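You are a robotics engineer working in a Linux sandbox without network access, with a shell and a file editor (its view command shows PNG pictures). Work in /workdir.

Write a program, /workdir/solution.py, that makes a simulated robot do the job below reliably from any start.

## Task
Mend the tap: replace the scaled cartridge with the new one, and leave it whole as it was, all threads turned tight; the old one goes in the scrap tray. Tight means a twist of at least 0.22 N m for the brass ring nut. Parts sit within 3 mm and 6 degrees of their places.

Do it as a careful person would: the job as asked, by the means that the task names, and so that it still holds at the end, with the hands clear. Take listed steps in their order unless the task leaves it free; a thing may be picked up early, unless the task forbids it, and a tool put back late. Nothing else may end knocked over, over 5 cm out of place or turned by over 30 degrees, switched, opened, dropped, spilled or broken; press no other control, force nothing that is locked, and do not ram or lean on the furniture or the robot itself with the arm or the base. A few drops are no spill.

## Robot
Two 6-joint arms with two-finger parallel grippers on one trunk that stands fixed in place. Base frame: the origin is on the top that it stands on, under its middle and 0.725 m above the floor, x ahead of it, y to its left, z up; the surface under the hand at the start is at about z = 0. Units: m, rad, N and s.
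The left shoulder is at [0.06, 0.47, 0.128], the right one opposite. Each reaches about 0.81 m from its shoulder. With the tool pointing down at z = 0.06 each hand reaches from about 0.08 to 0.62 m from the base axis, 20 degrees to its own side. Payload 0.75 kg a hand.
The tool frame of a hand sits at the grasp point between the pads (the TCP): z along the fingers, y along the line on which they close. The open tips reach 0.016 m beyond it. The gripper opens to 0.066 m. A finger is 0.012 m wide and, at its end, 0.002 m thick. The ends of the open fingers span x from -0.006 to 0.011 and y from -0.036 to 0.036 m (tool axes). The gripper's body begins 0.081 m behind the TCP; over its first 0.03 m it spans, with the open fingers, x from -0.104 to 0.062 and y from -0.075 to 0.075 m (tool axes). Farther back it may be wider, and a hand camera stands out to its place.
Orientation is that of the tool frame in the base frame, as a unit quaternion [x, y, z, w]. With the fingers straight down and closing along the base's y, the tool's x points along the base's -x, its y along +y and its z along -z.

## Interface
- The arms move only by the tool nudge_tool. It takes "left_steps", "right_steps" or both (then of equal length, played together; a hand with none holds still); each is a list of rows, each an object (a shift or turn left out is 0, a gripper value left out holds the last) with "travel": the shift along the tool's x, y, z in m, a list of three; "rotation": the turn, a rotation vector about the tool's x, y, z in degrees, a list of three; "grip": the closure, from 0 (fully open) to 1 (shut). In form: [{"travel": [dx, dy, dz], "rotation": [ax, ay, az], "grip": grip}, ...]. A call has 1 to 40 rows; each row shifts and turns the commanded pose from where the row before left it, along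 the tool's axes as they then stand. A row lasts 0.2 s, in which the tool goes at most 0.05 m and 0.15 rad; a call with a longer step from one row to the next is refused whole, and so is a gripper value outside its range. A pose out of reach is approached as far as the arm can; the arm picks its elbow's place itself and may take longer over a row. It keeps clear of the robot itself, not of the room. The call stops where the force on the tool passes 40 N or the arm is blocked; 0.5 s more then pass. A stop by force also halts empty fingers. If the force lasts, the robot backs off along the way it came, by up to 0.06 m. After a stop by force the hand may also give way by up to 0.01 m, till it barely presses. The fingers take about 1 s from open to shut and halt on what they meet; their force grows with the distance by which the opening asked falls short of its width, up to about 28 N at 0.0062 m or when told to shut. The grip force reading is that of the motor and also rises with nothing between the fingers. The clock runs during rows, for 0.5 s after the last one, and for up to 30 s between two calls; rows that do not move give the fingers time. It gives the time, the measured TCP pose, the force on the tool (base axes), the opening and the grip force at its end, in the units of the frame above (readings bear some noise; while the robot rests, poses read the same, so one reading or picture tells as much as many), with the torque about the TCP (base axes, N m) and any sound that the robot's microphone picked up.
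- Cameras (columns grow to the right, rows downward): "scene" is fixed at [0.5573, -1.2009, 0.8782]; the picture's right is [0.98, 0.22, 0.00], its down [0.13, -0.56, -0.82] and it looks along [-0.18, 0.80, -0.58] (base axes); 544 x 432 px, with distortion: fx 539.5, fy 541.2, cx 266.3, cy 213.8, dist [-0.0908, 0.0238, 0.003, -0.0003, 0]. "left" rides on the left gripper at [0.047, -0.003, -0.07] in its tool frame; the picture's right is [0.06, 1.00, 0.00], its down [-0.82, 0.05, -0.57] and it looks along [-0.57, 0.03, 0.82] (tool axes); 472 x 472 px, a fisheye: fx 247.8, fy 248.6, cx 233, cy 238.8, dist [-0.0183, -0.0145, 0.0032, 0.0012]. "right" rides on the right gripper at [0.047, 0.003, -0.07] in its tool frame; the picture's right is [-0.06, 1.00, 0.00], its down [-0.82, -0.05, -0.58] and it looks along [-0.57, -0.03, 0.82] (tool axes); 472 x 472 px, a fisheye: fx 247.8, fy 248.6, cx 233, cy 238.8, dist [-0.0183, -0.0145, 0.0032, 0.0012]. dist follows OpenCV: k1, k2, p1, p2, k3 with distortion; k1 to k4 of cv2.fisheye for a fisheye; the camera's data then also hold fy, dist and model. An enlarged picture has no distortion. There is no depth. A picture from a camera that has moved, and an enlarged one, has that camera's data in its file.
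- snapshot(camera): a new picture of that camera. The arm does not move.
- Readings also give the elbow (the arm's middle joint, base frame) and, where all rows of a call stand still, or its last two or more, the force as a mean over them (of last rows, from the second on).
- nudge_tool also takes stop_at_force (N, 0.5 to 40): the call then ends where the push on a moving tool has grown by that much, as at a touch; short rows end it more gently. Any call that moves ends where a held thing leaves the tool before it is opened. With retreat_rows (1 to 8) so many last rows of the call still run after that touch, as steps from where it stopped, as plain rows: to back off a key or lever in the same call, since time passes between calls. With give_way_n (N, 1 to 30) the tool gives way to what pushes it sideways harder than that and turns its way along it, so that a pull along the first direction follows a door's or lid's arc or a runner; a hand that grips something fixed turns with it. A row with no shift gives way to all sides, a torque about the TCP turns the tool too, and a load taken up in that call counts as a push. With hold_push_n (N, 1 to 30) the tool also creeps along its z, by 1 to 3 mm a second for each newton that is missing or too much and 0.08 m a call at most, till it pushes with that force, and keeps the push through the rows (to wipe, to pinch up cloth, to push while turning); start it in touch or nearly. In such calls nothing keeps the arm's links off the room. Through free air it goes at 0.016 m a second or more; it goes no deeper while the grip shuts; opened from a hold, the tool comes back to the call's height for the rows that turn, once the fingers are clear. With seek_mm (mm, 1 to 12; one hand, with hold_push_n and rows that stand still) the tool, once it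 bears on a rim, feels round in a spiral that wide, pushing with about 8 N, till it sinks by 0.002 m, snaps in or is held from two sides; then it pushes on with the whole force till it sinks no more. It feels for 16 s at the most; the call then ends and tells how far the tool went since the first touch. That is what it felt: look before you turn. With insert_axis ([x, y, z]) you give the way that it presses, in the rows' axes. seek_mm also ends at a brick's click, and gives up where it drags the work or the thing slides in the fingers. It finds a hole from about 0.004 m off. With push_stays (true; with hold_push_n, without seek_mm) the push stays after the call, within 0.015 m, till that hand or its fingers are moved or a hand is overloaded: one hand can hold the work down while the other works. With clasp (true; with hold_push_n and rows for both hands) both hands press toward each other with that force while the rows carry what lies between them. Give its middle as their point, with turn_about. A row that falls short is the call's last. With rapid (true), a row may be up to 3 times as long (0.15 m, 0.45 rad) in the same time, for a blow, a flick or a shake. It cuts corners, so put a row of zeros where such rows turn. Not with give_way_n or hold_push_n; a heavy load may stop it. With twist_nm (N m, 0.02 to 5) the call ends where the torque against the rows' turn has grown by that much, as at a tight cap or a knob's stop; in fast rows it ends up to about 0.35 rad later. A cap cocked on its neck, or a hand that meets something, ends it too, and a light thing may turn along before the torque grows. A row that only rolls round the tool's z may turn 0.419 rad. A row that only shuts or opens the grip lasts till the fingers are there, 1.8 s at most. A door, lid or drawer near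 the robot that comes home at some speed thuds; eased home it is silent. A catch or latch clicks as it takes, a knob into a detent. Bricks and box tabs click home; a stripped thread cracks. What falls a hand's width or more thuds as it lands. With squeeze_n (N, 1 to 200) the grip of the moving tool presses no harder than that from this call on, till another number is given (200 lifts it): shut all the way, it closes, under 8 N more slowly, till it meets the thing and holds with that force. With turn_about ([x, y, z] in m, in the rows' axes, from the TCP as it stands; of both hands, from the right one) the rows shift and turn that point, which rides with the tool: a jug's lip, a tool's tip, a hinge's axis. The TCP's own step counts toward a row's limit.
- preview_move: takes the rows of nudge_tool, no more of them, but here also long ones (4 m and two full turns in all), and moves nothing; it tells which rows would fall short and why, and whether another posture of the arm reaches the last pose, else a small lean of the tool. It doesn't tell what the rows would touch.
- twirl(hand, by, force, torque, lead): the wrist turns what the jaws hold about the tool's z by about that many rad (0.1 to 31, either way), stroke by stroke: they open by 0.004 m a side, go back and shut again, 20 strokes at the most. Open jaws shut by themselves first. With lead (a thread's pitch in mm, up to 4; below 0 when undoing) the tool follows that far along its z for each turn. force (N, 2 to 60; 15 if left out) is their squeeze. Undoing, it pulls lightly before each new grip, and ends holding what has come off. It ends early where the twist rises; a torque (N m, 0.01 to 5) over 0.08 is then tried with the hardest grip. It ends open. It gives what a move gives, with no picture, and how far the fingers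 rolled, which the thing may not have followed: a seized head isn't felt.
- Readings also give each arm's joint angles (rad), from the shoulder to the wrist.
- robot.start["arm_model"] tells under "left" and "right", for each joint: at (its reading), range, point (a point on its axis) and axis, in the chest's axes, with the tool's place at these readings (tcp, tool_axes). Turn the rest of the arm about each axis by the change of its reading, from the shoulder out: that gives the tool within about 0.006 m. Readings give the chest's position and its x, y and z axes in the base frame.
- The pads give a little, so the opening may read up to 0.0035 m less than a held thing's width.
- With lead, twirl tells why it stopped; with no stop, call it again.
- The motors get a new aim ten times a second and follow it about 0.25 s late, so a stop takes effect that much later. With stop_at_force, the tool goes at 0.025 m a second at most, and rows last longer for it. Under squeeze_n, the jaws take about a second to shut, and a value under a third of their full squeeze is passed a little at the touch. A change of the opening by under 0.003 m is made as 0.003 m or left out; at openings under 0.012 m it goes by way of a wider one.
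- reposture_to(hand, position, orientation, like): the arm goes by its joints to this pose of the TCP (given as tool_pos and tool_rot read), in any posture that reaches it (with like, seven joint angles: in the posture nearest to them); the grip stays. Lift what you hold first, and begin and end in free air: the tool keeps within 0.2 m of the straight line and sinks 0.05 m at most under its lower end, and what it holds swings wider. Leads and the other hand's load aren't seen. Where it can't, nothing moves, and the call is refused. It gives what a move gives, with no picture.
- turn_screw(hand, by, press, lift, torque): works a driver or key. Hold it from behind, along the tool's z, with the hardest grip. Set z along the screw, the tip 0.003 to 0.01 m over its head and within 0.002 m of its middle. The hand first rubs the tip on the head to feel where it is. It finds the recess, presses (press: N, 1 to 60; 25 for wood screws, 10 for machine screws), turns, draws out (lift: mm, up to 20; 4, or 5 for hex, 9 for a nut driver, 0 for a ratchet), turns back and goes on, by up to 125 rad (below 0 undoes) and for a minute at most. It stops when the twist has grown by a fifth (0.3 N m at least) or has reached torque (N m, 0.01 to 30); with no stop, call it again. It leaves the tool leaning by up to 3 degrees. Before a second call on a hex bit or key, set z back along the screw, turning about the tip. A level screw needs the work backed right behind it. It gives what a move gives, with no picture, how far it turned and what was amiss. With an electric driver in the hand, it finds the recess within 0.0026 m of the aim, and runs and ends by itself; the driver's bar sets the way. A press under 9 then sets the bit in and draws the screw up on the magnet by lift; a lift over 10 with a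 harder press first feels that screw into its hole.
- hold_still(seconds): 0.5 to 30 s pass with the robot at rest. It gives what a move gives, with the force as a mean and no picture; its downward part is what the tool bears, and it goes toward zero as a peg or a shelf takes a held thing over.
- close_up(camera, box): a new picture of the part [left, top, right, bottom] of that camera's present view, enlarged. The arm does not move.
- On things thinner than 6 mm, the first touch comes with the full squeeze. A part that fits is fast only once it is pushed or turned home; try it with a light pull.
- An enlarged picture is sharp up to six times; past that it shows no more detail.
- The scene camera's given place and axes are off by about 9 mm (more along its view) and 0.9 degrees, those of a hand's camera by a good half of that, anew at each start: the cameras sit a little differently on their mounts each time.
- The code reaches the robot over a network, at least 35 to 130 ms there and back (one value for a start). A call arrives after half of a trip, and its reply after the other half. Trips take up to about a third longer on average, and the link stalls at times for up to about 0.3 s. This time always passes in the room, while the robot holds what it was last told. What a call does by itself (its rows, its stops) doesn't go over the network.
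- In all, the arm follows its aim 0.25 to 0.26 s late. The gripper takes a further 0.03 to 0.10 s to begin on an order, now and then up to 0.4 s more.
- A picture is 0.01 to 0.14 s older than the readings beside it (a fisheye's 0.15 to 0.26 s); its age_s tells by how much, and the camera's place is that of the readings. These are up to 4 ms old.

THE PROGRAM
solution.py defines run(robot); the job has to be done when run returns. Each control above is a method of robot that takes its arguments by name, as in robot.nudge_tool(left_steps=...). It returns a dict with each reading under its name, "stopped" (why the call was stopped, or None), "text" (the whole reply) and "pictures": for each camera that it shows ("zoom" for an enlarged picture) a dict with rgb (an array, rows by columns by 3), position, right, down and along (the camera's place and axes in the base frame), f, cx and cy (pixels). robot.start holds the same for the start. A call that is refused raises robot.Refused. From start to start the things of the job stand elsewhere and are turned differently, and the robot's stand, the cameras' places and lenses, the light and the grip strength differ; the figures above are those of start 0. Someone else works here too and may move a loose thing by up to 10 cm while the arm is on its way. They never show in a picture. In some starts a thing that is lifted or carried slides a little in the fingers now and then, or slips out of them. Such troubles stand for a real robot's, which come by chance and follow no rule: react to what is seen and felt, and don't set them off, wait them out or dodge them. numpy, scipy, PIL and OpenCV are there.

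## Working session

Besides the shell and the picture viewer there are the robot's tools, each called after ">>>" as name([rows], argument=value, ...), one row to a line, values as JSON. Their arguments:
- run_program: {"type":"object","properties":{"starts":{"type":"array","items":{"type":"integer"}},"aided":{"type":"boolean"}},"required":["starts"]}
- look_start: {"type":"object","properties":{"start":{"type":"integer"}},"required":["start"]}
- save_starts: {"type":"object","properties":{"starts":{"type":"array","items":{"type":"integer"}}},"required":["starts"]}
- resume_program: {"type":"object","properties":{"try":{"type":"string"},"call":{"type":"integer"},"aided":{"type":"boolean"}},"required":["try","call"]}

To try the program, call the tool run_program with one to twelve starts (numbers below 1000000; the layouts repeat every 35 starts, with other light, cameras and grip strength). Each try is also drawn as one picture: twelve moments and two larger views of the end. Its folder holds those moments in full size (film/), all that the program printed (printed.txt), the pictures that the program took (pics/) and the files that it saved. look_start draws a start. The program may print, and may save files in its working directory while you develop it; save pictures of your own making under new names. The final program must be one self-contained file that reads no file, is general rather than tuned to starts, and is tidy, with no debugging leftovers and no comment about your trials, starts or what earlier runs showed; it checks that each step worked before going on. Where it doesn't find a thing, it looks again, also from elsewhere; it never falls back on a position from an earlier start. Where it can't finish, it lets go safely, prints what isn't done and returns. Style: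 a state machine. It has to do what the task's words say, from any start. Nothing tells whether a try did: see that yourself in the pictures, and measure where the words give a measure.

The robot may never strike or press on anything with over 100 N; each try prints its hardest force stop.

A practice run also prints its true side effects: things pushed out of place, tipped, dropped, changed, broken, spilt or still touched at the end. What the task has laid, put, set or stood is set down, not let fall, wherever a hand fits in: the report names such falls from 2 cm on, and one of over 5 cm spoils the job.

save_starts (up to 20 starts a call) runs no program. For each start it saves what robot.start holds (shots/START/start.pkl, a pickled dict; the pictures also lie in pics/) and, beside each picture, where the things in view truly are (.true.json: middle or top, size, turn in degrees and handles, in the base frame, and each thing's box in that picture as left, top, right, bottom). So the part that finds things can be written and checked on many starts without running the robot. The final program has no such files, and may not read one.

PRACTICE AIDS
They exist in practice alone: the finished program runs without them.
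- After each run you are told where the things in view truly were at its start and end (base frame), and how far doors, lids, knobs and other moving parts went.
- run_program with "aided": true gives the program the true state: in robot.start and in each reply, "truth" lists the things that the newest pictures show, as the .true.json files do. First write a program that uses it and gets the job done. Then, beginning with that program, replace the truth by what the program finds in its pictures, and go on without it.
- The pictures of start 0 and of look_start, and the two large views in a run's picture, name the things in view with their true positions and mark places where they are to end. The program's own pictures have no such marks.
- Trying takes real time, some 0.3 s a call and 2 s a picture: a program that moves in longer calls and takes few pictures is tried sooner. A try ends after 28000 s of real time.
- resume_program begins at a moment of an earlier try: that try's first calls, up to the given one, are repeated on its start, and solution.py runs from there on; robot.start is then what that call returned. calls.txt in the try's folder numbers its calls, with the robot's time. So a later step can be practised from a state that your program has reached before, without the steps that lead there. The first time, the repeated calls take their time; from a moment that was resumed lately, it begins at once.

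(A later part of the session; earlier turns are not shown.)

```bash
cd /workdir && cat src/p4_scene.py
```

```text
# ---------------------------------------------------------------- the plate and the lever's dots

def tap_hides(eye, points):
    """Which points (tap frame) the whole tap may hide from the eye."""
    hidden = behind(((0.031, 0.045, 0.12), (0.023, 0.12, 0.146)), eye, points)
    for x in np.arange(-0.035, -0.12, -0.013):
        bars = [(0.013, 0.06, 0.092)] + [(0.013, 0.138, 0.146)] * int(x > -0.08)
        hidden |= behind(bars, eye - [x, 0, 0], points - [x, 0, 0])
    return hidden


def plate_outline(view, tap):
    """The plate's silhouette that the view can show: points, outward and tangent directions, in the tap frame."""
    eye = apply(inv(tap), view.pose[:3, 3])
    points, outward, along = joined(box_outline(eye, PLATE_MIDDLE, PLATE_HALF, 0.003, 0.003))
    shown = view.shows_beyond(apply(tap, points)) & ~tap_hides(eye, points)
    return points[shown], outward[shown], along[shown]


def plate_marks(view, tap, reach):
    """Where the view shows the plate's outline: its points (tap frame), their pixels and normals."""
    points, outward, along = plate_outline(view, tap)
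    pixels, normals = in_picture(view, tap, points, outward, along)
    if not len(points):
        return points, pixels, normals
    offsets, colours = view.profiles(pixels, normals, reach + 3)
    fall = -gaussian_filter1d(blueness(colours), 2.5, axis=1, order=1, mode="nearest")
    pixels += peaks(offsets, fall * (np.abs(offsets) <= reach))[:, None] * normals
    offsets, colours = view.profiles(pixels, normals, 7)
    inner, outer = colours[:, offsets <= -3].mean(1), colours[:, offsets >= 3].mean(1)
    tint = colours[..., 2] * np.exp(-blueness(outer))[:, None] - colours[..., 0]
    fall = -gaussian_filter1d(tint, 2.0, axis=1, order=1, mode="nearest")
    pixels += peaks(offsets, fall * (np.abs(offsets) <= 2.5))[:, None] * normals
    good = (blueness(inner) > np.maximum(blueness(outer) + 0.15, 0.08)) & (outer[:, 1] > 0.3 * inner[:, 1])
    good &= view.inside(pixels, 6)
    return points[good], pixels[good], normals[good]


def on_each_side(points):
    """How many of these points of the plate's outline lie on its sides that face along x, and along y."""
    return (np.abs(points[:, :2]) > PLATE_HALF[:2] - 0.003).sum(0)


def mark_misses(view, tap, marks, camera=None):
    points, pixels, normals = marks
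    return ((view.project(apply(tap, points), camera) - pixels) * normals).sum(1)


def fit_plate(view, tap, reaches, spread):
    """Pull the tap's pose onto the plate in one view. Gives it with the marks that it fits."""
    for reach in reaches:
        marks = plate_marks(view, tap, reach)
        change = solve(lambda x: mark_misses(view, tap @ motion(x), marks), np.zeros(6), max(reach / 3, 0.7), spread)
        tap = tap @ motion(change)
    close = np.abs(mark_misses(view, tap, marks)) < 1
    return tap, [column[close] for column in marks]


def centre_on_plate(view, tap):
    """Shift a rough pose of the tap onto the blue patch nearby."""
    top = Map(view, raised(tap, 0.04), 0.2, 0.002)
    blue = blur(blueness(top.rgb), 1.0)
    patch = np.clip((blue - np.median(blue[top.seen]) - 0.1) / 0.2, 0, 1) * top.seen
    steps = np.abs(np.arange(-45, 46) * top.cell)
    shape = np.where((steps < PLATE_HALF[0]) & (steps[:, None] < PLATE_HALF[1]), 1.0, -2.0)
    cell, = summits(cv2.filter2D(patch, -1, shape, borderType=cv2.BORDER_CONSTANT), 1, 1)
    return pose(tap[:3, :3], top.points[cell] * LEVEL)


def blue_patches(view, place, within):
    """Middles of patches near a place that are of the plate's size and bluer than what lies round them."""
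    top = Map(view, pose(place=[*view.tool[:2, 3], 0.04]), 0.4, 0.005)
    blue = blur(blueness(top.rgb), 1.0)
    raw = np.clip(blue * 100 + 128, 0, 255).astype(np.uint8)
    ground = cv2.morphologyEx(raw, cv2.MORPH_OPEN, cv2.getStructuringElement(cv2.MORPH_ELLIPSE, (13, 13)))
    patch = np.clip((blue - np.percentile(ground[top.seen] / 100 - 1.28, 90) - 0.1) / 0.2, 0, 1) * top.seen
    size = blur(patch * (norm(top.points[..., :2] - place[:2], axis=-1) < within + 0.03), 9)
    return [top.points[cell] for cell in summits(size, 2, 30) if size[cell] > 0.1]


def find_dots(view, place, half):
    """The pose of a lever that stands upright near this place, by its blue and its red dot; or None."""
    top = Map(view, pose(place=place + LEVER.height * UP), half, 0.0007)
    blue, red = ((blur(tint, 2) - blur(tint, 7)) * top.seen for tint in (blueness(top.rgb), redness(top.rgb)))
    pairs = [(min(blue[b], red[r]), top.points[b], top.points[r])
             for b in summits(blue, 8, 8) for r in summits(red, 8, 8)
             if abs(norm(top.points[b] - top.points[r]) - 0.01) < 0.0015]
    strength, blue_dot, red_dot = max(pairs, key=lambda pair: pair[0], default=(0, None, None))
    if strength < 0.15:
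        return None
    rotation = turned(heading(red_dot - blue_dot) - np.pi / 2)
    return pose(rotation, (blue_dot + red_dot) / 2 - rotation @ DOTS.mean(0))


def dot_middles(view, lever):
    """The middles of the blue and the red dot, for a lever whose pose is roughly known."""
    middles = []
    for dot, tint in zip(DOTS, ([-1, 0, 1], [1, -1, 0])):
        top = Map(view, lever @ pose(place=dot), 0.0065, 0.0002)
        strength = top.rgb @ tint
        strength -= np.median(strength)
        weights = np.clip(strength / max(strength.max(), 1), 0.3, 0.7) - 0.3 + 1e-9
        middles.append(np.average(top.points.reshape(-1, 3), 0, weights.ravel()))
    return np.array(middles)


def dot_marks(view, tap):
    """Marks, as plate_marks gives them, for the dots of the lever on the tap."""
    pixels = view.project(dot_middles(view, tap @ pose(place=LEVER.seat * UP)))
    return np.repeat(DOTS + LEVER.seat * UP, 8, 0), np.repeat(pixels, 8, 0), np.tile(np.eye(2), (8, 1))


def along_dots(view, lever):
    """The lever's pose, turned about its axis to agree with its dots."""
    blue, red = apply(inv(lever), dot_middles(view, lever))
    return lever @ pose(turned(heading(red - blue) - np.pi / 2))


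# ---------------------------------------------------------------- the scene

class Scene:
    """What the hand camera has found out about the tap and the things round it."""

    def __init__(self, arm):
        self.arm = arm
        self.lookouts = cycle(LOOKOUTS)
        self.tap = None
        self.tray = None
        self.fitted = {part: part.seat for part in (LEVER, DOME, NUT, OLD)}    # in the tap, at these heights
        self.loose = {}           # the pose of each part that lies about, as last seen
        self.unseen = set()       # the parts that have to be looked for
        self.grey = None          # the board's colour
        self.board = None         # its corners
        self.spots = None         # points of the board, and the free room round each
        self.room = None

    # --- the tap

    def find_tap(self):
        """Look down from one place after another for a blue plate, and from over it for the lever's dots."""
        arm = self.arm
        for bearing, distance in islice(self.lookouts, len(LOOKOUTS)):
            place = arm.shoulder * LEVEL + turned(bearing) @ [distance, 0, 0.32]
            arm.travel(pose(down(bearing, -0.25), place))
            for patch in blue_patches(arm.snapshot(), arm.shoulder, REACH):
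                arm.travel(pose(down(arm.bearing(patch)), [*patch[:2], place[2]]))
                for middle in blue_patches(arm.snapshot(), patch, 0.1):
                    foot = np.r_[middle[:2], LEVER.seat]
                    lever = find_dots(arm.close_up(foot + LEVER.height * UP, [0.06, 0.06, 0]), foot, 0.06)
                    if lever is not None:
                        self.tap = at_height(lever, 0.0)
                        return
        raise Trouble("the tap was not found")

    def over_tap(self, roll, place, lean=(0, 0)):
        """A pose of the tool, given in axes on the tap that point away from the shoulder."""
        axes = pose(turned(self.arm.bearing(self.tap[:, 3])), self.tap[:3, 3])
        return axes @ pose(about([*lean, 0]) @ down(-roll), place)

    def calibrate(self):
        """Fit the tap's pose and the arm's errors to views of the plate and the dots from all sides."""
        arm, free, views, marks = self.arm, [0.01] * 3 + [0.04] * 3, [], []
        for roll, place, lean in CALIBRATION_VIEWS:
            arm.move(arm.within_reach(self.over_tap(roll, place, lean)))
            view = arm.close_up(apply(self.tap, [0, 0, 0.06]), [0.08, 0.08, 0.04])
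            tap, found = fit_plate(view, centre_on_plate(view, self.tap), (25, 15, 8, 4, 3), free)
            if not views and len(found[0]) > 60:
                self.tap = pose(turned(yaw_of(tap)), apply(tap, [0, 0, 0.08]) * LEVEL)
            views.append(view)
            marks.append(found)
        rough, x = self.tap, np.zeros(15)
        spread = [0.02, 0.02, 0.05] + [0.005] + [0.01, 0.01, 0.05, 0.05, 0.03] + [0.005] * 6

        def misses(x):
            self.tap = rough @ pose(turned(x[2]), [x[0], x[1], 0])
            arm.correct(x[3:])
            return np.concatenate([mark_misses(view, self.tap, found, arm.tool(view.q) @ arm.mount)
                                   for view, found in zip(views, marks)])

        for scales in ((50, 15, 5, 2), (2, 1), (2, 1)):
            for scale in scales:
                x = solve(misses, x, scale, spread, 2)
            agreed = np.split(np.abs(misses(x)) < 1.5, np.cumsum([len(found[0]) for found in marks])[:-1])
            for k, view in enumerate(views):
                view.tool = arm.tool(view.q)
                view.pose = view.tool @ arm.mount
                tap, found = fit_plate(view, self.tap, (8, 3), free)
                marks[k] = joined([found, dot_marks(view, tap)])
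        if min(map(np.sum, agreed)) < 45 or (np.abs(x / spread)[3:] > 3.5).any():
            arm.correct(np.zeros(12))
            raise Trouble("the views of the plate do not agree")

    def fit_tap(self, guess, reaches):
        """Take the tap's pose from a close view of its plate. False if the plate is not near the guess."""
        view = self.arm.close_up(apply(guess, PLATE_MIDDLE), [0.085, 0.085, 0.015])
        tap, marks = fit_plate(view, guess, reaches, [0.003, 0.003, 1e-6, 1e-6, 1e-6, 0.03])
        found, shown = on_each_side(marks[0]), on_each_side(plate_outline(view, tap)[0])
        if found.sum() < 25 or (found < 0.4 * shown - 4).any():
            return False
        self.tap = pose(turned(yaw_of(tap)), tap[:3, 3] * LEVEL)
        return True

    def check_tap(self):
        """The tap stands loose: follow its small shifts, from above it."""
        if not self.fit_tap(self.tap, (12, 6, 3)):
            raise Trouble("the tap is not where it was")

    def follow_tap(self):
        """Find the tap again, wherever it has been moved."""
        for view in self.views_from(self.tap[:3, 3], (0.0, 1.2, 2.4, -1.2, -2.4)):
            for turn in (0.0, 0.25, -0.25, 0.5, -0.5):
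                if self.fit_tap(centre_on_plate(view, self.tap @ pose(turned(turn))), (25, 15, 8, 4, 3)):
                    return
        raise Trouble("the tap was not found again")

    # --- the parts

    def tray_red(self, rgb):
        return redness(rgb) - redness(self.grey) > 0.65

    def tinted(self, rgb, tints):
        """Which colours, the tray's apart, have a blueness between the tints."""
        tint = blueness(rgb) - blueness(self.grey)
        return (tints[0] < tint) & (tint < tints[1]) & ~self.tray_red(rgb)

    def looks_like(self, part, view, frame):
        """Whether the colours at this pose are the part's."""
        if part is LEVER and right_way_up(frame):
            blue, red = view.colours(apply(frame, DOTS))
            return blueness(blue) - blueness(self.grey) > 0.2 and redness(red) - redness(self.grey) > 0.2
        if part is LEVER and view.shows(apply(frame, bulk(part))).mean() < 0.9:
            return False
        stem = view.colours(apply(frame, 0.004 * circle(0.004)[0] + part.hold * UP))
        least = 0.4 if frame[2, 3] > part.seat - 0.005 else 0.2       # the tap has brass of its own
        if (part is OLD or part is NEW and not upright(frame)) and self.tinted(stem, BRASS).mean() < least:
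            return False
        radius, _, top = part.solids[0]
        points = apply(frame, 0.85 * radius * circle(radius)[0] + (1.0 if upright(frame) else 0.75) * top * UP)
        points = points[view.shows(points)]
        return len(points) >= 10 and self.tinted(view.colours(points), part.tints).mean() > 0.4

    def match(self, part, view, guess, reach):
        """The part's pose within this reach of the guess, and the share of its outline that the view confirms."""
        grain = max(reach / 14, 0.001)
        steps = np.arange(-reach, reach + grain / 2, grain)
        frame = likeliest(part, view, [pose(place=[x, y, 0]) @ guess for x in steps for y in steps], grain)
        axes, spread = pose(place=part.middle(frame)), [0.003, 0.003, 0.0002, 1e-4, 1e-4, 0.05]
        if not upright(guess):
            frame = likeliest(part, view, axes @ WIGGLES @ inv(axes) @ frame, 0.0015)
            spread[2:5] = 0.001, 0.04, 0.04
        frame, share = refine(part, view, frame, axes, spread)
        return frame, share * (self.looks_like(part, view, frame) and self.vacant(part.middle(frame), part))

    def recognise(self, part, view, guesses, reach, may_tilt):
        """The pose, near one of the guesses, in which the view shows the part; or None."""
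        frame, share = best(self.match(part, view, guess, reach) for guess in guesses)
        lying = part in CARTRIDGES and not upright(frame)
        if may_tilt and (lying or part is LEVER) and (share > 0.25 or upright(frame)):
            tilted = best(self.match(part, view, its, 0.02) for its in propped(part, frame))
            frame, share = tilted if tilted[1] > share + 0.05 else (frame, share)
        return frame if share >= (0.5 if upright(frame) else part.proof) else None

    def locate(self, part, guess, reach=0.012, changes=()):
        """The pose of a part that rests within this reach of the guess, as it is or after one of the changes."""
        may_tilt = bool(changes) or not upright(guess)
        size = (0.05 if part is LEVER or may_tilt else part.radius) + reach
        view = self.arm.close_up(part.middle(guess), [size, size, part.height / 2])
        guesses = [guess @ change for change in changes]
        if part is not LEVER or not upright(guess):
            guesses.append(guess)
        elif (dots := find_dots(view, guess[:3, 3], reach + 0.02)) is not None:
            frame = self.recognise(part, view, [dots], 0.001, may_tilt)
            if frame is not None:
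                return along_dots(view, frame)
        return self.recognise(part, view, guesses, reach, may_tilt) if guesses else None

    def on_tap(self, part, rises=()):
        """The pose of the part if it is seen in its place on the tap, or over it by one of the rises; else None."""
        for roll in (0.0, 1.2, -1.2):
            self.arm.travel(self.over_tap(roll, [0, 0, part.seat + part.height + 0.05]))
            self.check_tap()
            frame = self.locate(part, raised(self.tap, part.seat), 0.003, [pose(place=rise * UP) for rise in rises])
            if frame is not None:
                return frame
        return None

    def in_hand(self):
        """The pose of the held part in the tool frame, seen anew, or None. It may have slid or swung."""
        part, tool = self.arm.part, self.arm.tool()
        guess, pads = tool @ self.arm.grasp, tool @ pose(place=PAD)
        view = self.arm.close_up(part.middle(guess), [0.04, 0.04, part.height / 2])
        spread = [0.002, 0.0005, 0.001, 0.003, 0.02, 0.03 if part is LEVER else 0.003]
        held, most = refine(part, view, guess, pads, spread)
        for grain in (0.0015, 0.003):
            steps = np.arange(-4, 5) * grain
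            frames = [pads @ motion([x, 0, z, 0, swing / 0.03, 0]) @ inv(pads) @ guess
                      for x in steps for z in steps for swing in steps]
            frame, share = refine(part, view, likeliest(part, view, frames, grain), pads, spread)
            if share > most + 0.05:
                held, most = frame, share
        if most < 0.5:
            return None
        return inv(tool) @ (along_dots(view, held) if part is LEVER else held)

    def views_from(self, place, rolls=(-2.4, -1.2, 0.0, 1.2, 2.4)):
        """Wide views to all sides from over a place, one after the other."""
        for roll in rolls:
            self.arm.travel(pose(down(self.arm.bearing(place) - roll), [*place[:2], 0.25]))
            yield self.arm.snapshot()

    def views_all_over(self, *first):
        """Wide views from the given places, then from over the tap and from either side of it."""
        shoulder, tap = self.arm.shoulder, self.tap[:3, 3]
        for place in (*first, *(shoulder + turned(turn) @ (tap - shoulder) for turn in (0.0, 0.45, -0.45))):
            yield from self.views_from(place, (0.0, 1.2, 2.4, -1.2, -2.4))

    def sightings(self, part, view):
        """Places, on the board or before it, over which the view shows a small thing of about the part's colour."""
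        rise, eye = 0.7 * part.solids[0][2], view.pose[:3, 3]
        top = Map(view, raised(self.tap, BOARD + rise), 0.5, 0.003)
        around = cv2.medianBlur(top.rgb.astype(np.uint8), 35).astype(np.float32)
        odd = norm(np.log((top.rgb + 20) / (around + 20)), axis=-1)
        odd = np.clip(odd / 0.25 - 0.5, 0, 1) * self.tinted(top.rgb, NOT_BLUE if part is OLD else part.tints)
        odd *= top.seen & ~tap_hides(apply(inv(self.tap), eye), apply(inv(self.tap), top.points))
        size = blobs(odd, 4)
        for way in (top.points[cell] - eye for cell in summits(size, 12, 12) if size[cell] > 0.17):
            for level in (PLATE_TOP, BOARD, 0.0):
                place = self.ground(eye + way * (level + rise - eye[2]) / way[2])
                if place[2] >= level:
                    break
            on_far_side = self.off_board(0.97 * place) < self.off_board(place)
            if self.off_board(place) < (0.015 if on_far_side else 0.15):
                yield place

    def where(self, part):
        if part not in self.loose:
            raise Trouble(f"the {part.name} has fallen back onto the tap")
        return self.loose[part]

    def vacant(self, place, but):
        """Whether no part but this one is known to be at the place."""
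        return all(part is but or norm(place - part.middle(frame)) > 0.03 for part, frame in self.loose.items())

    def spot(self, part, place, changes):
        """Look for a loose part that stands at the place or has fallen over there, and note its pose if it is seen."""
        frame = self.locate(part, pose(place=place), 0.035 if part is LEVER else 0.02, changes)
        if frame is not None:
            self.loose[part] = frame
        return frame is not None

    def spot_part(self, part, view):
        """Look closely at each sighting of the part in the present view. True if one of them is the part."""
        return any(self.spot(part, place, falls(part)) for place in islice(self.sightings(part, view), 4))

    def confirm(self, part):
        """Go over to a part that was seen from afar, and see how it lies. False if it is not there."""
        arm, middle = self.arm, part.middle(self.loose[part])
        for roll in (0.0, 1.2):
            arm.travel(pose(down(arm.bearing(middle) - roll), [*middle[:2], TRAVEL]) @ pose(place=[0.05, 0, 0]))
            seen = self.spot(part, self.ground(middle), falls(part))
            if seen and norm(part.middle(self.loose[part]) - middle) < 0.025:
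                return True
        del self.loose[part]
        return False

    def spot_on_tap(self, part):
        """Whether the part is in its place. A cartridge may also be part way in, or lie in the mouth of the tap."""
        frame = self.on_tap(part, np.arange(0.01, 0.031, 0.005) if part in CARTRIDGES else ())
        if frame is not None:
            self.fitted[part] = frame[2, 3]
            return True
        if part not in CARTRIDGES or self.mouth_is_bare():
            return False
        tilted = [toppled(part, yaw, tilt) for yaw in YAWS for tilt in (0.4, 0.7, 1.0, 1.3, np.pi / 2)]
        return self.spot(part, apply(self.tap, (part.rim - 0.005) * UP), tilted)

    def mouth_is_bare(self):
        """Whether most of the brass rim round the tap's mouth is in sight."""
        rim = apply(self.tap, MOUTH * circle(MOUTH)[0] + OLD.rim * UP)
        return self.tinted(self.arm.close_up(rim.mean(0), [0.03, 0.03, 0.0]).colours(rim), BRASS).mean() > 0.45

    def search(self, part):
        """Find a part that is not where it was thought to be: round there first, then all over."""
        self.unseen.add(part)
        self.fitted.pop(part, None)
        last = [self.loose.pop(part)[:3, 3]] if part in self.loose else []
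        near_tap = all(norm(place[:2] - self.tap[:2, 3]) < 0.05 for place in last)
        if not (near_tap and self.spot_on_tap(part)
                or any(self.spot_part(part, view) and self.confirm(part) for view in self.views_all_over(*last))):
            raise Trouble(f"the {part.name} was not found")
        self.unseen.remove(part)

    # --- the tray and the board

    def spot_tray(self, view):
        """Take the tray's pose from the view if that shows enough of it."""
        top = Map(view, raised(self.tap, 0.033), 0.6, 0.004)
        red = self.tray_red(top.rgb) & top.seen
        red = cv2.morphologyEx(red.astype(np.uint8), cv2.MORPH_OPEN, np.ones((3, 3)))
        count, labels = cv2.connectedComponents(cv2.dilate(red, np.ones((9, 9))))
        for label in range(1, count):
            points = top.points[(labels == label) & (red > 0)]
            middle, sides, angle = cv2.minAreaRect(points[:, :2].astype(np.float32))
            if np.abs(np.sort(sides) - 2 * TRAY_HALF).max() < 0.022 and len(points) * top.cell ** 2 > 0.008:
                yaw = np.radians(angle + 90 * (sides[0] > sides[1]))
                self.tray = pose(turned(yaw), [*middle, TRAY_FLOOR])
                return True
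        return False

    def find_tray(self):
        last = [] if self.tray is None else [self.tray[:3, 3]]
        if not any(self.spot_tray(view) for view in self.views_all_over(*last)):
            raise Trouble("the scrap tray was not found")

    def in_tray(self, part):
        """See where the tray is now, and whether the part is in it."""
        self.find_tray()
        return part in self.loose and self.ground(part.middle(self.loose[part]))[2] == TRAY_FLOOR

    def survey(self):
        """Find the tray, the new cartridge and the free parts of the board."""
        view = self.arm.snapshot()
        ring = apply(self.tap, 0.105 * circle(0.105)[0] + BOARD * UP)
        self.grey = np.median(view.colours(ring[view.shows(ring)]), axis=0)
        bare = taken = 0
        for view in self.views_from(self.tap[:3, 3]):
            top = Map(view, raised(self.tap, BOARD), 0.45, 0.004)
            shade = np.log((blur(top.rgb, 0.7) + 8) / (self.grey + 8))
            grey = (np.ptp(shade, axis=-1) < 0.2) & (np.abs(shade[..., 1]) < 0.6)
            bare, taken = bare + (top.seen & grey), taken + (top.seen & ~grey)
            if self.tray is None:
                self.spot_tray(view)
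            if NEW not in self.loose:
                self.spot_part(NEW, view)
        room = cv2.distanceTransform((bare > taken).astype(np.uint8), cv2.DIST_L2, 5) * top.cell
        labels = cv2.connectedComponents((room > 0.01).astype(np.uint8))[1]
        beside_tap = (norm(top.points - self.tap[:3, 3], axis=-1) < 0.13) & (room > 0.02)
        board = np.isin(labels, labels[beside_tap])
        if not board.any():
            raise Trouble("no free place was seen on the board")
        self.spots, self.room = top.points[board], room[board]
        self.board = cv2.boxPoints(cv2.minAreaRect(self.spots[:, :2].astype(np.float32)))

    def off_board(self, place):
        return 0.0 if self.board is None else -cv2.pointPolygonTest(self.board, tuple(place[:2]), True)

    def ground(self, place):
        """The point under this place on the plate, the tray, the board or the table."""
        for frame, half, level in ((self.tap, PLATE_HALF, PLATE_TOP), (self.tray, TRAY_HALF, TRAY_FLOOR)):
            if frame is not None and (np.abs(apply(inv(frame), place))[:2] < half[:2]).all():
                return np.r_[place[:2], level]
        return np.r_[place[:2], 0.0 if self.off_board(place) > 0.02 else BOARD]

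    def obstacles(self, but=None):
        """Points on the tap and on the things that lie about."""
        spout = [[x, y, z] for x in np.arange(-0.125, 0, 0.01) for y in (-0.01, 0.01) for z in (0.065, 0.09)]
        plate = list(product(np.linspace(-0.06, 0.06, 13), np.linspace(-0.07, 0.07, 15), (0.02, 0.03, PLATE_TOP)))
        column = surface(((0.028, 0.06, 0.08), (0.028, 0.1, 0.12), (0.006, 0.13, 0.137)))
        clouds = [apply(self.tap, np.vstack([spout, plate, column]))]
        if self.tray is not None:
            steps = np.linspace(-1, 1, 14)
            rim = [(*(TRAY_HALF * (x, y)), 0.021) for x in steps for y in steps if max(abs(x), abs(y)) == 1]
            clouds.append(apply(self.tray, rim))
        for part, frame in self.loose.items():
            if part is not but:
                clouds.append(apply(frame, bulk(part)))
        return np.vstack(clouds)

    def avoid(self, place):
        self.room[norm(self.spots - place, axis=1) < 0.04] = 0.0

    def free_spot(self):
        """A place to stand a part: well on the board, clear of all else, and with room for a leaning hand."""
        points, spots, shoulder = self.obstacles(), self.spots[:, :2], self.arm.shoulder[:2]
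        clear = cKDTree(points[:, :2]).query(spots)[0]
        backward = unit(shoulder - spots) @ turned(SKEW)[:2, :2].T
        way = cKDTree(points[points[:, 2] > 0.05, :2]).query(spots + 0.11 * backward)[0]
        from_tap, from_shoulder = norm(spots - self.tap[:2, 3], axis=1), norm(spots - shoulder, axis=1)
        lacks = np.maximum([3 * (0.055 - self.room), 2 * (0.08 - clear), 0.11 - way, 0.16 - from_tap,
                            np.abs(from_shoulder - 0.35) - 0.12], 0).sum(0)
        return self.spots[np.argmin(10 * lacks + from_tap + 0.3 * from_shoulder)]

    def swing_spot(self):
        """A place on the board, and a yaw along which the hand has room to swing to both sides of it."""
        points, places = self.obstacles(), self.spots[self.room > 0.035][::23]
        room = np.minimum(self.room, cKDTree(points[:, :2]).query(self.spots[:, :2])[0])
        ways = 0.12 * np.c_[np.cos(YAWS), np.sin(YAWS), 0 * YAWS]
        outside, nearest = cKDTree(self.spots).query([places[:, None] + share * ways for share in (-0.7, 0, 1)])
        lacks = (outside - room[nearest]).max(0).ravel()
        for index in np.argsort(lacks)[:(lacks < 0.02).sum()]:
            place, yaw = places[index // len(YAWS)], YAWS[index % len(YAWS)]
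            tools = (pose(down(yaw, lean), place) @ pose(place=-TIP) for lean in np.linspace(*SWING, 9))
            if all(clearance(tool, OPEN, points) > 0.005 and self.arm.suits(tool) for tool in tools):
                return place, yaw
        raise Trouble("there is no room to turn a part over")
```

>>> run_program(starts=[72,79,85,88,89], aided=true)

```text
start 72: the program ran to its end; ended at 1188 s after 811 calls; force stops 0; side effects: mixtap cartridge was dropped, not set down; mixtap worn was dropped, not set down; picture: runs/043_start72/film.png
truly, at the start (base frame, m): mixer tap body middle [0.255, -0.222, 0.06], turned -92.0 degrees; new cartridge middle [0.365, 0.022, 0.044], turned -145.0 degrees; chrome dome middle [0.286, -0.223, 0.109], turned -92.0 degrees; tap lever middle [0.259, -0.222, 0.133], turned -92.0 degrees; scrap tray top [0.238, 0.063, 0.016], turned -87.0 degrees; plumbing board middle [0.301, -0.184, 0.006], turned -87.0 degrees; tap leaflet middle [0.587, -0.138, 0.133], turned -89.0 degrees
truly, at the end (base frame, m): mixer tap body middle [0.255, -0.222, 0.06], turned -92.0 degrees; new cartridge middle [0.286, -0.223, 0.106], turned -24.0 degrees; brass ring nut middle [0.327, -0.465, 0.019], turned -167.0 degrees; chrome dome middle [0.376, -0.371, 0.024], turned -117.0 degrees; tap lever middle [0.248, -0.395, 0.024], turned -68.0 degrees; scaled cartridge middle [0.239, 0.059, 0.048], turned 151.0 degrees; scrap tray top [0.238, 0.063, 0.016], turned -87.0 degrees; plumbing board middle [0.301, -0.184, 0.006], turned -87.0 degrees; tap leaflet middle [0.587, -0.138, 0.133], turned -89.0 degrees; scrap tray middle [0.238, 0.063, 0.025], turned -87.0 degrees
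The tap is mended, and the scaled cartridge is in the scrap tray.

start 79: the program ran to its end; ended at 1260 s after 837 calls; force stops 0; side effects: mixtap worn was dropped, not set down; mixtap cartridge was dropped, not set down; picture: runs/043_start79/film.png
truly, at the start (base frame, m): mixer tap body middle [0.253, -0.25, 0.06], turned -103.0 degrees; new cartridge middle [0.297, -0.114, 0.044], turned -52.0 degrees; chrome dome middle [0.284, -0.257, 0.109], turned -103.0 degrees; tap lever middle [0.258, -0.251, 0.133], turned -103.0 degrees; scrap tray top [0.261, 0.066, 0.016], turned -88.0 degrees; plumbing board middle [0.32, -0.182, 0.006], turned -88.0 degrees
truly, at the end (base frame, m): mixer tap body middle [0.253, -0.251, 0.06], turned -103.0 degrees; new cartridge middle [0.284, -0.258, 0.106], turned 112.0 degrees; brass ring nut middle [0.364, -0.46, 0.019], turned -166.0 degrees; chrome dome middle [0.402, -0.365, 0.024], turned -126.0 degrees; tap lever middle [0.254, -0.424, 0.024], turned -77.0 degrees; scaled cartridge middle [0.261, 0.058, 0.048], turned 120.0 degrees; scrap tray top [0.261, 0.066, 0.016], turned -88.0 degrees; plumbing board middle [0.32, -0.182, 0.006], turned -88.0 degrees; tap leaflet middle [0.595, -0.15, 0.133], turned -90.0 degrees; scrap tray middle [0.261, 0.066, 0.025], turned -88.0 degrees
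The tap is mended, and the scaled cartridge is in the scrap tray.

start 85: the program ran to its end; ended at 1385 s after 895 calls; force stops 0; side effects: none; picture: runs/043_start85/film.png
truly, at the start (base frame, m): mixer tap body middle [0.332, -0.266, 0.06], turned -62.0 degrees; new cartridge middle [0.219, -0.143, 0.044], turned 22.0 degrees; chrome dome middle [0.36, -0.251, 0.109], turned -62.0 degrees; tap lever middle [0.336, -0.264, 0.133], turned -62.0 degrees; scrap tray top [0.107, -0.12, 0.016], turned -47.0 degrees; utility room door lever middle [0.416, 0.479, 0.296], turned to -0.0 degrees (shut 0.0, open 40.0); utility room door middle [0.613, 0.69, 0.274], turned to 88.0 degrees (shut 0.0, open 100.0); plumbing board middle [0.315, -0.267, 0.006], turned -47.0 degrees; scrap tray middle [0.107, -0.12, 0.025], turned -47.0 degrees
truly, at the end (base frame, m): mixer tap body middle [0.332, -0.266, 0.06], turned -62.0 degrees; new cartridge middle [0.359, -0.251, 0.106], turned 48.0 degrees; brass ring nut middle [0.404, -0.497, 0.019], turned -139.0 degrees; chrome dome middle [0.435, -0.392, 0.024], turned -87.0 degrees; tap lever middle [0.309, -0.428, 0.024], turned -80.0 degrees; scaled cartridge middle [0.107, -0.122, 0.048], turned -124.0 degrees; scrap tray top [0.106, -0.119, 0.016], turned -46.0 degrees; utility room door lever middle [0.416, 0.479, 0.296], turned to -0.0 degrees (shut 0.0, open 40.0); plumbing board middle [0.315, -0.267, 0.006], turned -47.0 degrees; tap leaflet middle [0.454, 0.024, 0.133], turned -48.0 degrees; scrap tray middle [0.106, -0.119, 0.025], turned -46.0 degrees; utility room door middle [0.613, 0.69, 0.274], turned to 88.0 degrees (shut 0.0, open 100.0)
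truly, parts that move: utility room door lever turns from 0 (shut) to 40 (open) degrees: -0 at the start, -0 to -0 on the way, -0 at the end; utility room door turns from 0 (shut) to 100 (open) degrees: 88 at the start, 88 to 88 on the way, 88 at the end
The tap is mended, and the scaled cartridge is in the scrap tray.

start 88: the program ran to its end; ended at 1214 s after 812 calls; force stops 0; side effects: mixtap worn was dropped, not set down; mixtap cartridge was dropped, not set down; picture: runs/043_start88/film.png
truly, at the start (base frame, m): mixer tap body middle [0.404, -0.318, 0.06], turned -94.0 degrees; new cartridge middle [0.253, -0.185, 0.044], turned -34.0 degrees; chrome dome middle [0.436, -0.32, 0.109], turned -94.0 degrees; tap lever middle [0.409, -0.319, 0.133], turned -94.0 degrees; scrap tray top [0.131, -0.115, 0.016], turned -44.0 degrees; utility room door lever middle [0.416, 0.479, 0.296], turned to -0.0 degrees (shut 0.0, open 40.0); utility room door middle [0.613, 0.69, 0.274], turned to 88.0 degrees (shut 0.0, open 100.0); plumbing board middle [0.345, -0.253, 0.006], turned -44.0 degrees
truly, at the end (base frame, m): mixer tap body middle [0.404, -0.318, 0.06], turned -94.0 degrees; new cartridge middle [0.435, -0.321, 0.106], turned -56.0 degrees; brass ring nut middle [0.543, -0.451, 0.019], turned -140.0 degrees; chrome dome middle [0.238, -0.279, 0.024], turned -68.0 degrees; tap lever middle [0.421, -0.481, 0.024], turned -92.0 degrees; scaled cartridge middle [0.131, -0.115, 0.048], turned -49.0 degrees; scrap tray top [0.131, -0.115, 0.016], turned -44.0 degrees; utility room door lever middle [0.416, 0.479, 0.296], turned to -0.0 degrees (shut 0.0, open 40.0); plumbing board middle [0.345, -0.253, 0.006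], turned -44.0 degrees; tap leaflet middle [0.571, -0.08, 0.133], turned -44.0 degrees; utility room door middle [0.613, 0.69, 0.274], turned to 88.0 degrees (shut 0.0, open 100.0); scrap tray middle [0.131, -0.115, 0.025], turned -44.0 degrees
truly, parts that move: utility room door lever turns from 0 (shut) to 40 (open) degrees: -0 at the start, -0 to -0 on the way, -0 at the end; utility room door turns from 0 (shut) to 100 (open) degrees: 88 at the start, 88 to 88 on the way, 88 at the end
The tap is mended, and the scaled cartridge is in the scrap tray.

start 89: the program ran to its end; ended at 1355 s after 913 calls; force stops 0; side effects: mixtap worn was dropped, not set down; mixtap cartridge was dropped, not set down; picture: runs/043_start89/film.png
truly, at the start (base frame, m): mixer tap body middle [0.369, -0.319, 0.06], turned -59.0 degrees; new cartridge middle [0.257, -0.082, 0.044], turned 135.0 degrees; chrome dome middle [0.396, -0.303, 0.109], turned -59.0 degrees; tap lever middle [0.373, -0.317, 0.133], turned -59.0 degrees; scrap tray top [0.127, -0.117, 0.016], turned -50.0 degrees; utility room door lever middle [0.416, 0.479, 0.296], turned to -0.0 degrees (shut 0.0, open 40.0); utility room door middle [0.613, 0.69, 0.274], turned to 88.0 degrees (shut 0.0, open 100.0); plumbing board middle [0.325, -0.277, 0.006], turned -50.0 degrees
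truly, at the end (base frame, m): mixer tap body middle [0.369, -0.319, 0.06], turned -59.0 degrees; new cartridge middle [0.396, -0.303, 0.106], turned 93.0 degrees; brass ring nut middle [0.224, -0.303, 0.019], turned -71.0 degrees; chrome dome middle [0.464, -0.448, 0.024], turned -83.0 degrees; tap lever middle [0.337, -0.474, 0.024], turned -91.0 degrees; scaled cartridge middle [0.129, -0.12, 0.048], turned -145.0 degrees; scrap tray top [0.127, -0.117, 0.016], turned -50.0 degrees; utility room door lever middle [0.416, 0.479, 0.296], turned to -0.0 degrees (shut 0.0, open 40.0); plumbing board middle [0.325, -0.278, 0.006], turned -50.0 degrees; tap leaflet middle [0.576, -0.096, 0.133], turned -44.0 degrees; utility room door middle [0.613, 0.69, 0.274], turned to 88.0 degrees (shut 0.0, open 100.0); scrap tray middle [0.127, -0.117, 0.025], turned -50.0 degrees
truly, parts that move: utility room door lever turns from 0 (shut) to 40 (open) degrees: -0 at the start, -0 to -0 on the way, -0 at the end; utility room door turns from 0 (shut) to 100 (open) degrees: 88 at the start, 88 to 88 on the way, 88 at the end
The tap is mended, and the scaled cartridge is in the scrap tray.
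```

```bash
cd /workdir; cp -r src src_043; for s in 72 79 85 88 89; do echo "--- $s"; tools/lc 043 $s 0 3000 | grep -E "===|TROUBLE" | cut -c1-150; done
```

```text
--- 72
301 === HELD OLD 
305 === DROP 0.08 
305 TROUBLE injected gap 0.0 
439 === HELD OLD 
444 === DROP 0.1 
444 TROUBLE injected gap 0.0 
478 TROUBLE stopped in row 7: the held thing left the tool gap 0.0 
514 === HELD OLD 
561 === HELD NEW 
567 === DROP 0.09 
567 TROUBLE injected gap 0.0 
695 === HELD NEW 
700 === DROP 0.1 
700 TROUBLE injected gap 0.0 
733 TROUBLE stopped in row 5: the held thing left the tool gap 0.0 
766 === HELD NEW 
--- 79
299 === HELD OLD 
303 === DROP 0.1 
303 TROUBLE injected gap 0.0 
338 === HELD OLD 
344 === DROP 0.07 
344 TROUBLE injected gap 0.0 
358 === BODY 0.054 1.9 stem -2.6 
382 TROUBLE stopped in row 6: the held thing left the tool gap 0.0168 
430 TROUBLE the OLD could not be set down gap 0.0 
466 === HELD OLD 
516 === HELD NEW 
521 === DROP 0.11 
521 TROUBLE injected gap 0.0 
651 === HELD NEW 
656 === DROP 0.05 
656 TROUBLE injected gap 0.0 
795 === HELD NEW 
--- 85
301 === HELD OLD 
305 === DROP 0.07 
305 TROUBLE injected gap 0.0 
434 === HELD OLD 
439 === DROP 0.07 
439 TROUBLE injected gap 0.0 
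475 === HELD OLD 
523 === HELD NEW 
524 TROUBLE stopped in row 5: the held thing left the tool gap 0.0 
658 === HELD NEW 
663 === DROP 0.07 
663 TROUBLE injected gap 0.0 
676 === BODY 0.045 12.3 stem -13.4 
697 TROUBLE stopped in row 6: the held thing left the tool gap 0.0 
708 === BODY 0.045 7.1 stem -12.0 
839 === HELD NEW 
--- 88
322 === HELD OLD 
326 === DROP 0.04 
326 TROUBLE injected gap 0.0 
479 === HELD OLD 
484 === DROP 0.08 
484 TROUBLE injected gap 0.0 
620 === HELD OLD 
669 === HELD NEW 
675 === DROP 0.07 
675 TROUBLE injected gap 0.0 
711 === HELD NEW 
717 === DROP 0.11 
717 TROUBLE injected gap 0.0 
760 === HELD NEW 
--- 89
311 === HELD OLD 
316 === DROP 0.06 
316 TROUBLE injected gap 0.0 
352 === HELD OLD 
357 === DROP 0.07 
357 TROUBLE injected gap 0.0 
498 === HELD OLD 
548 === HELD NEW 
554 === DROP 0.04 
554 TROUBLE injected gap 0.0 
693 === HELD NEW 
698 === DROP 0.09 
698 TROUBLE injected gap 0.0 
826 TROUBLE the fingers did not get the NEW gap 0.0 
842 TROUBLE the NEW was not where it had been gap 0.066 
869 === HELD NEW 
```

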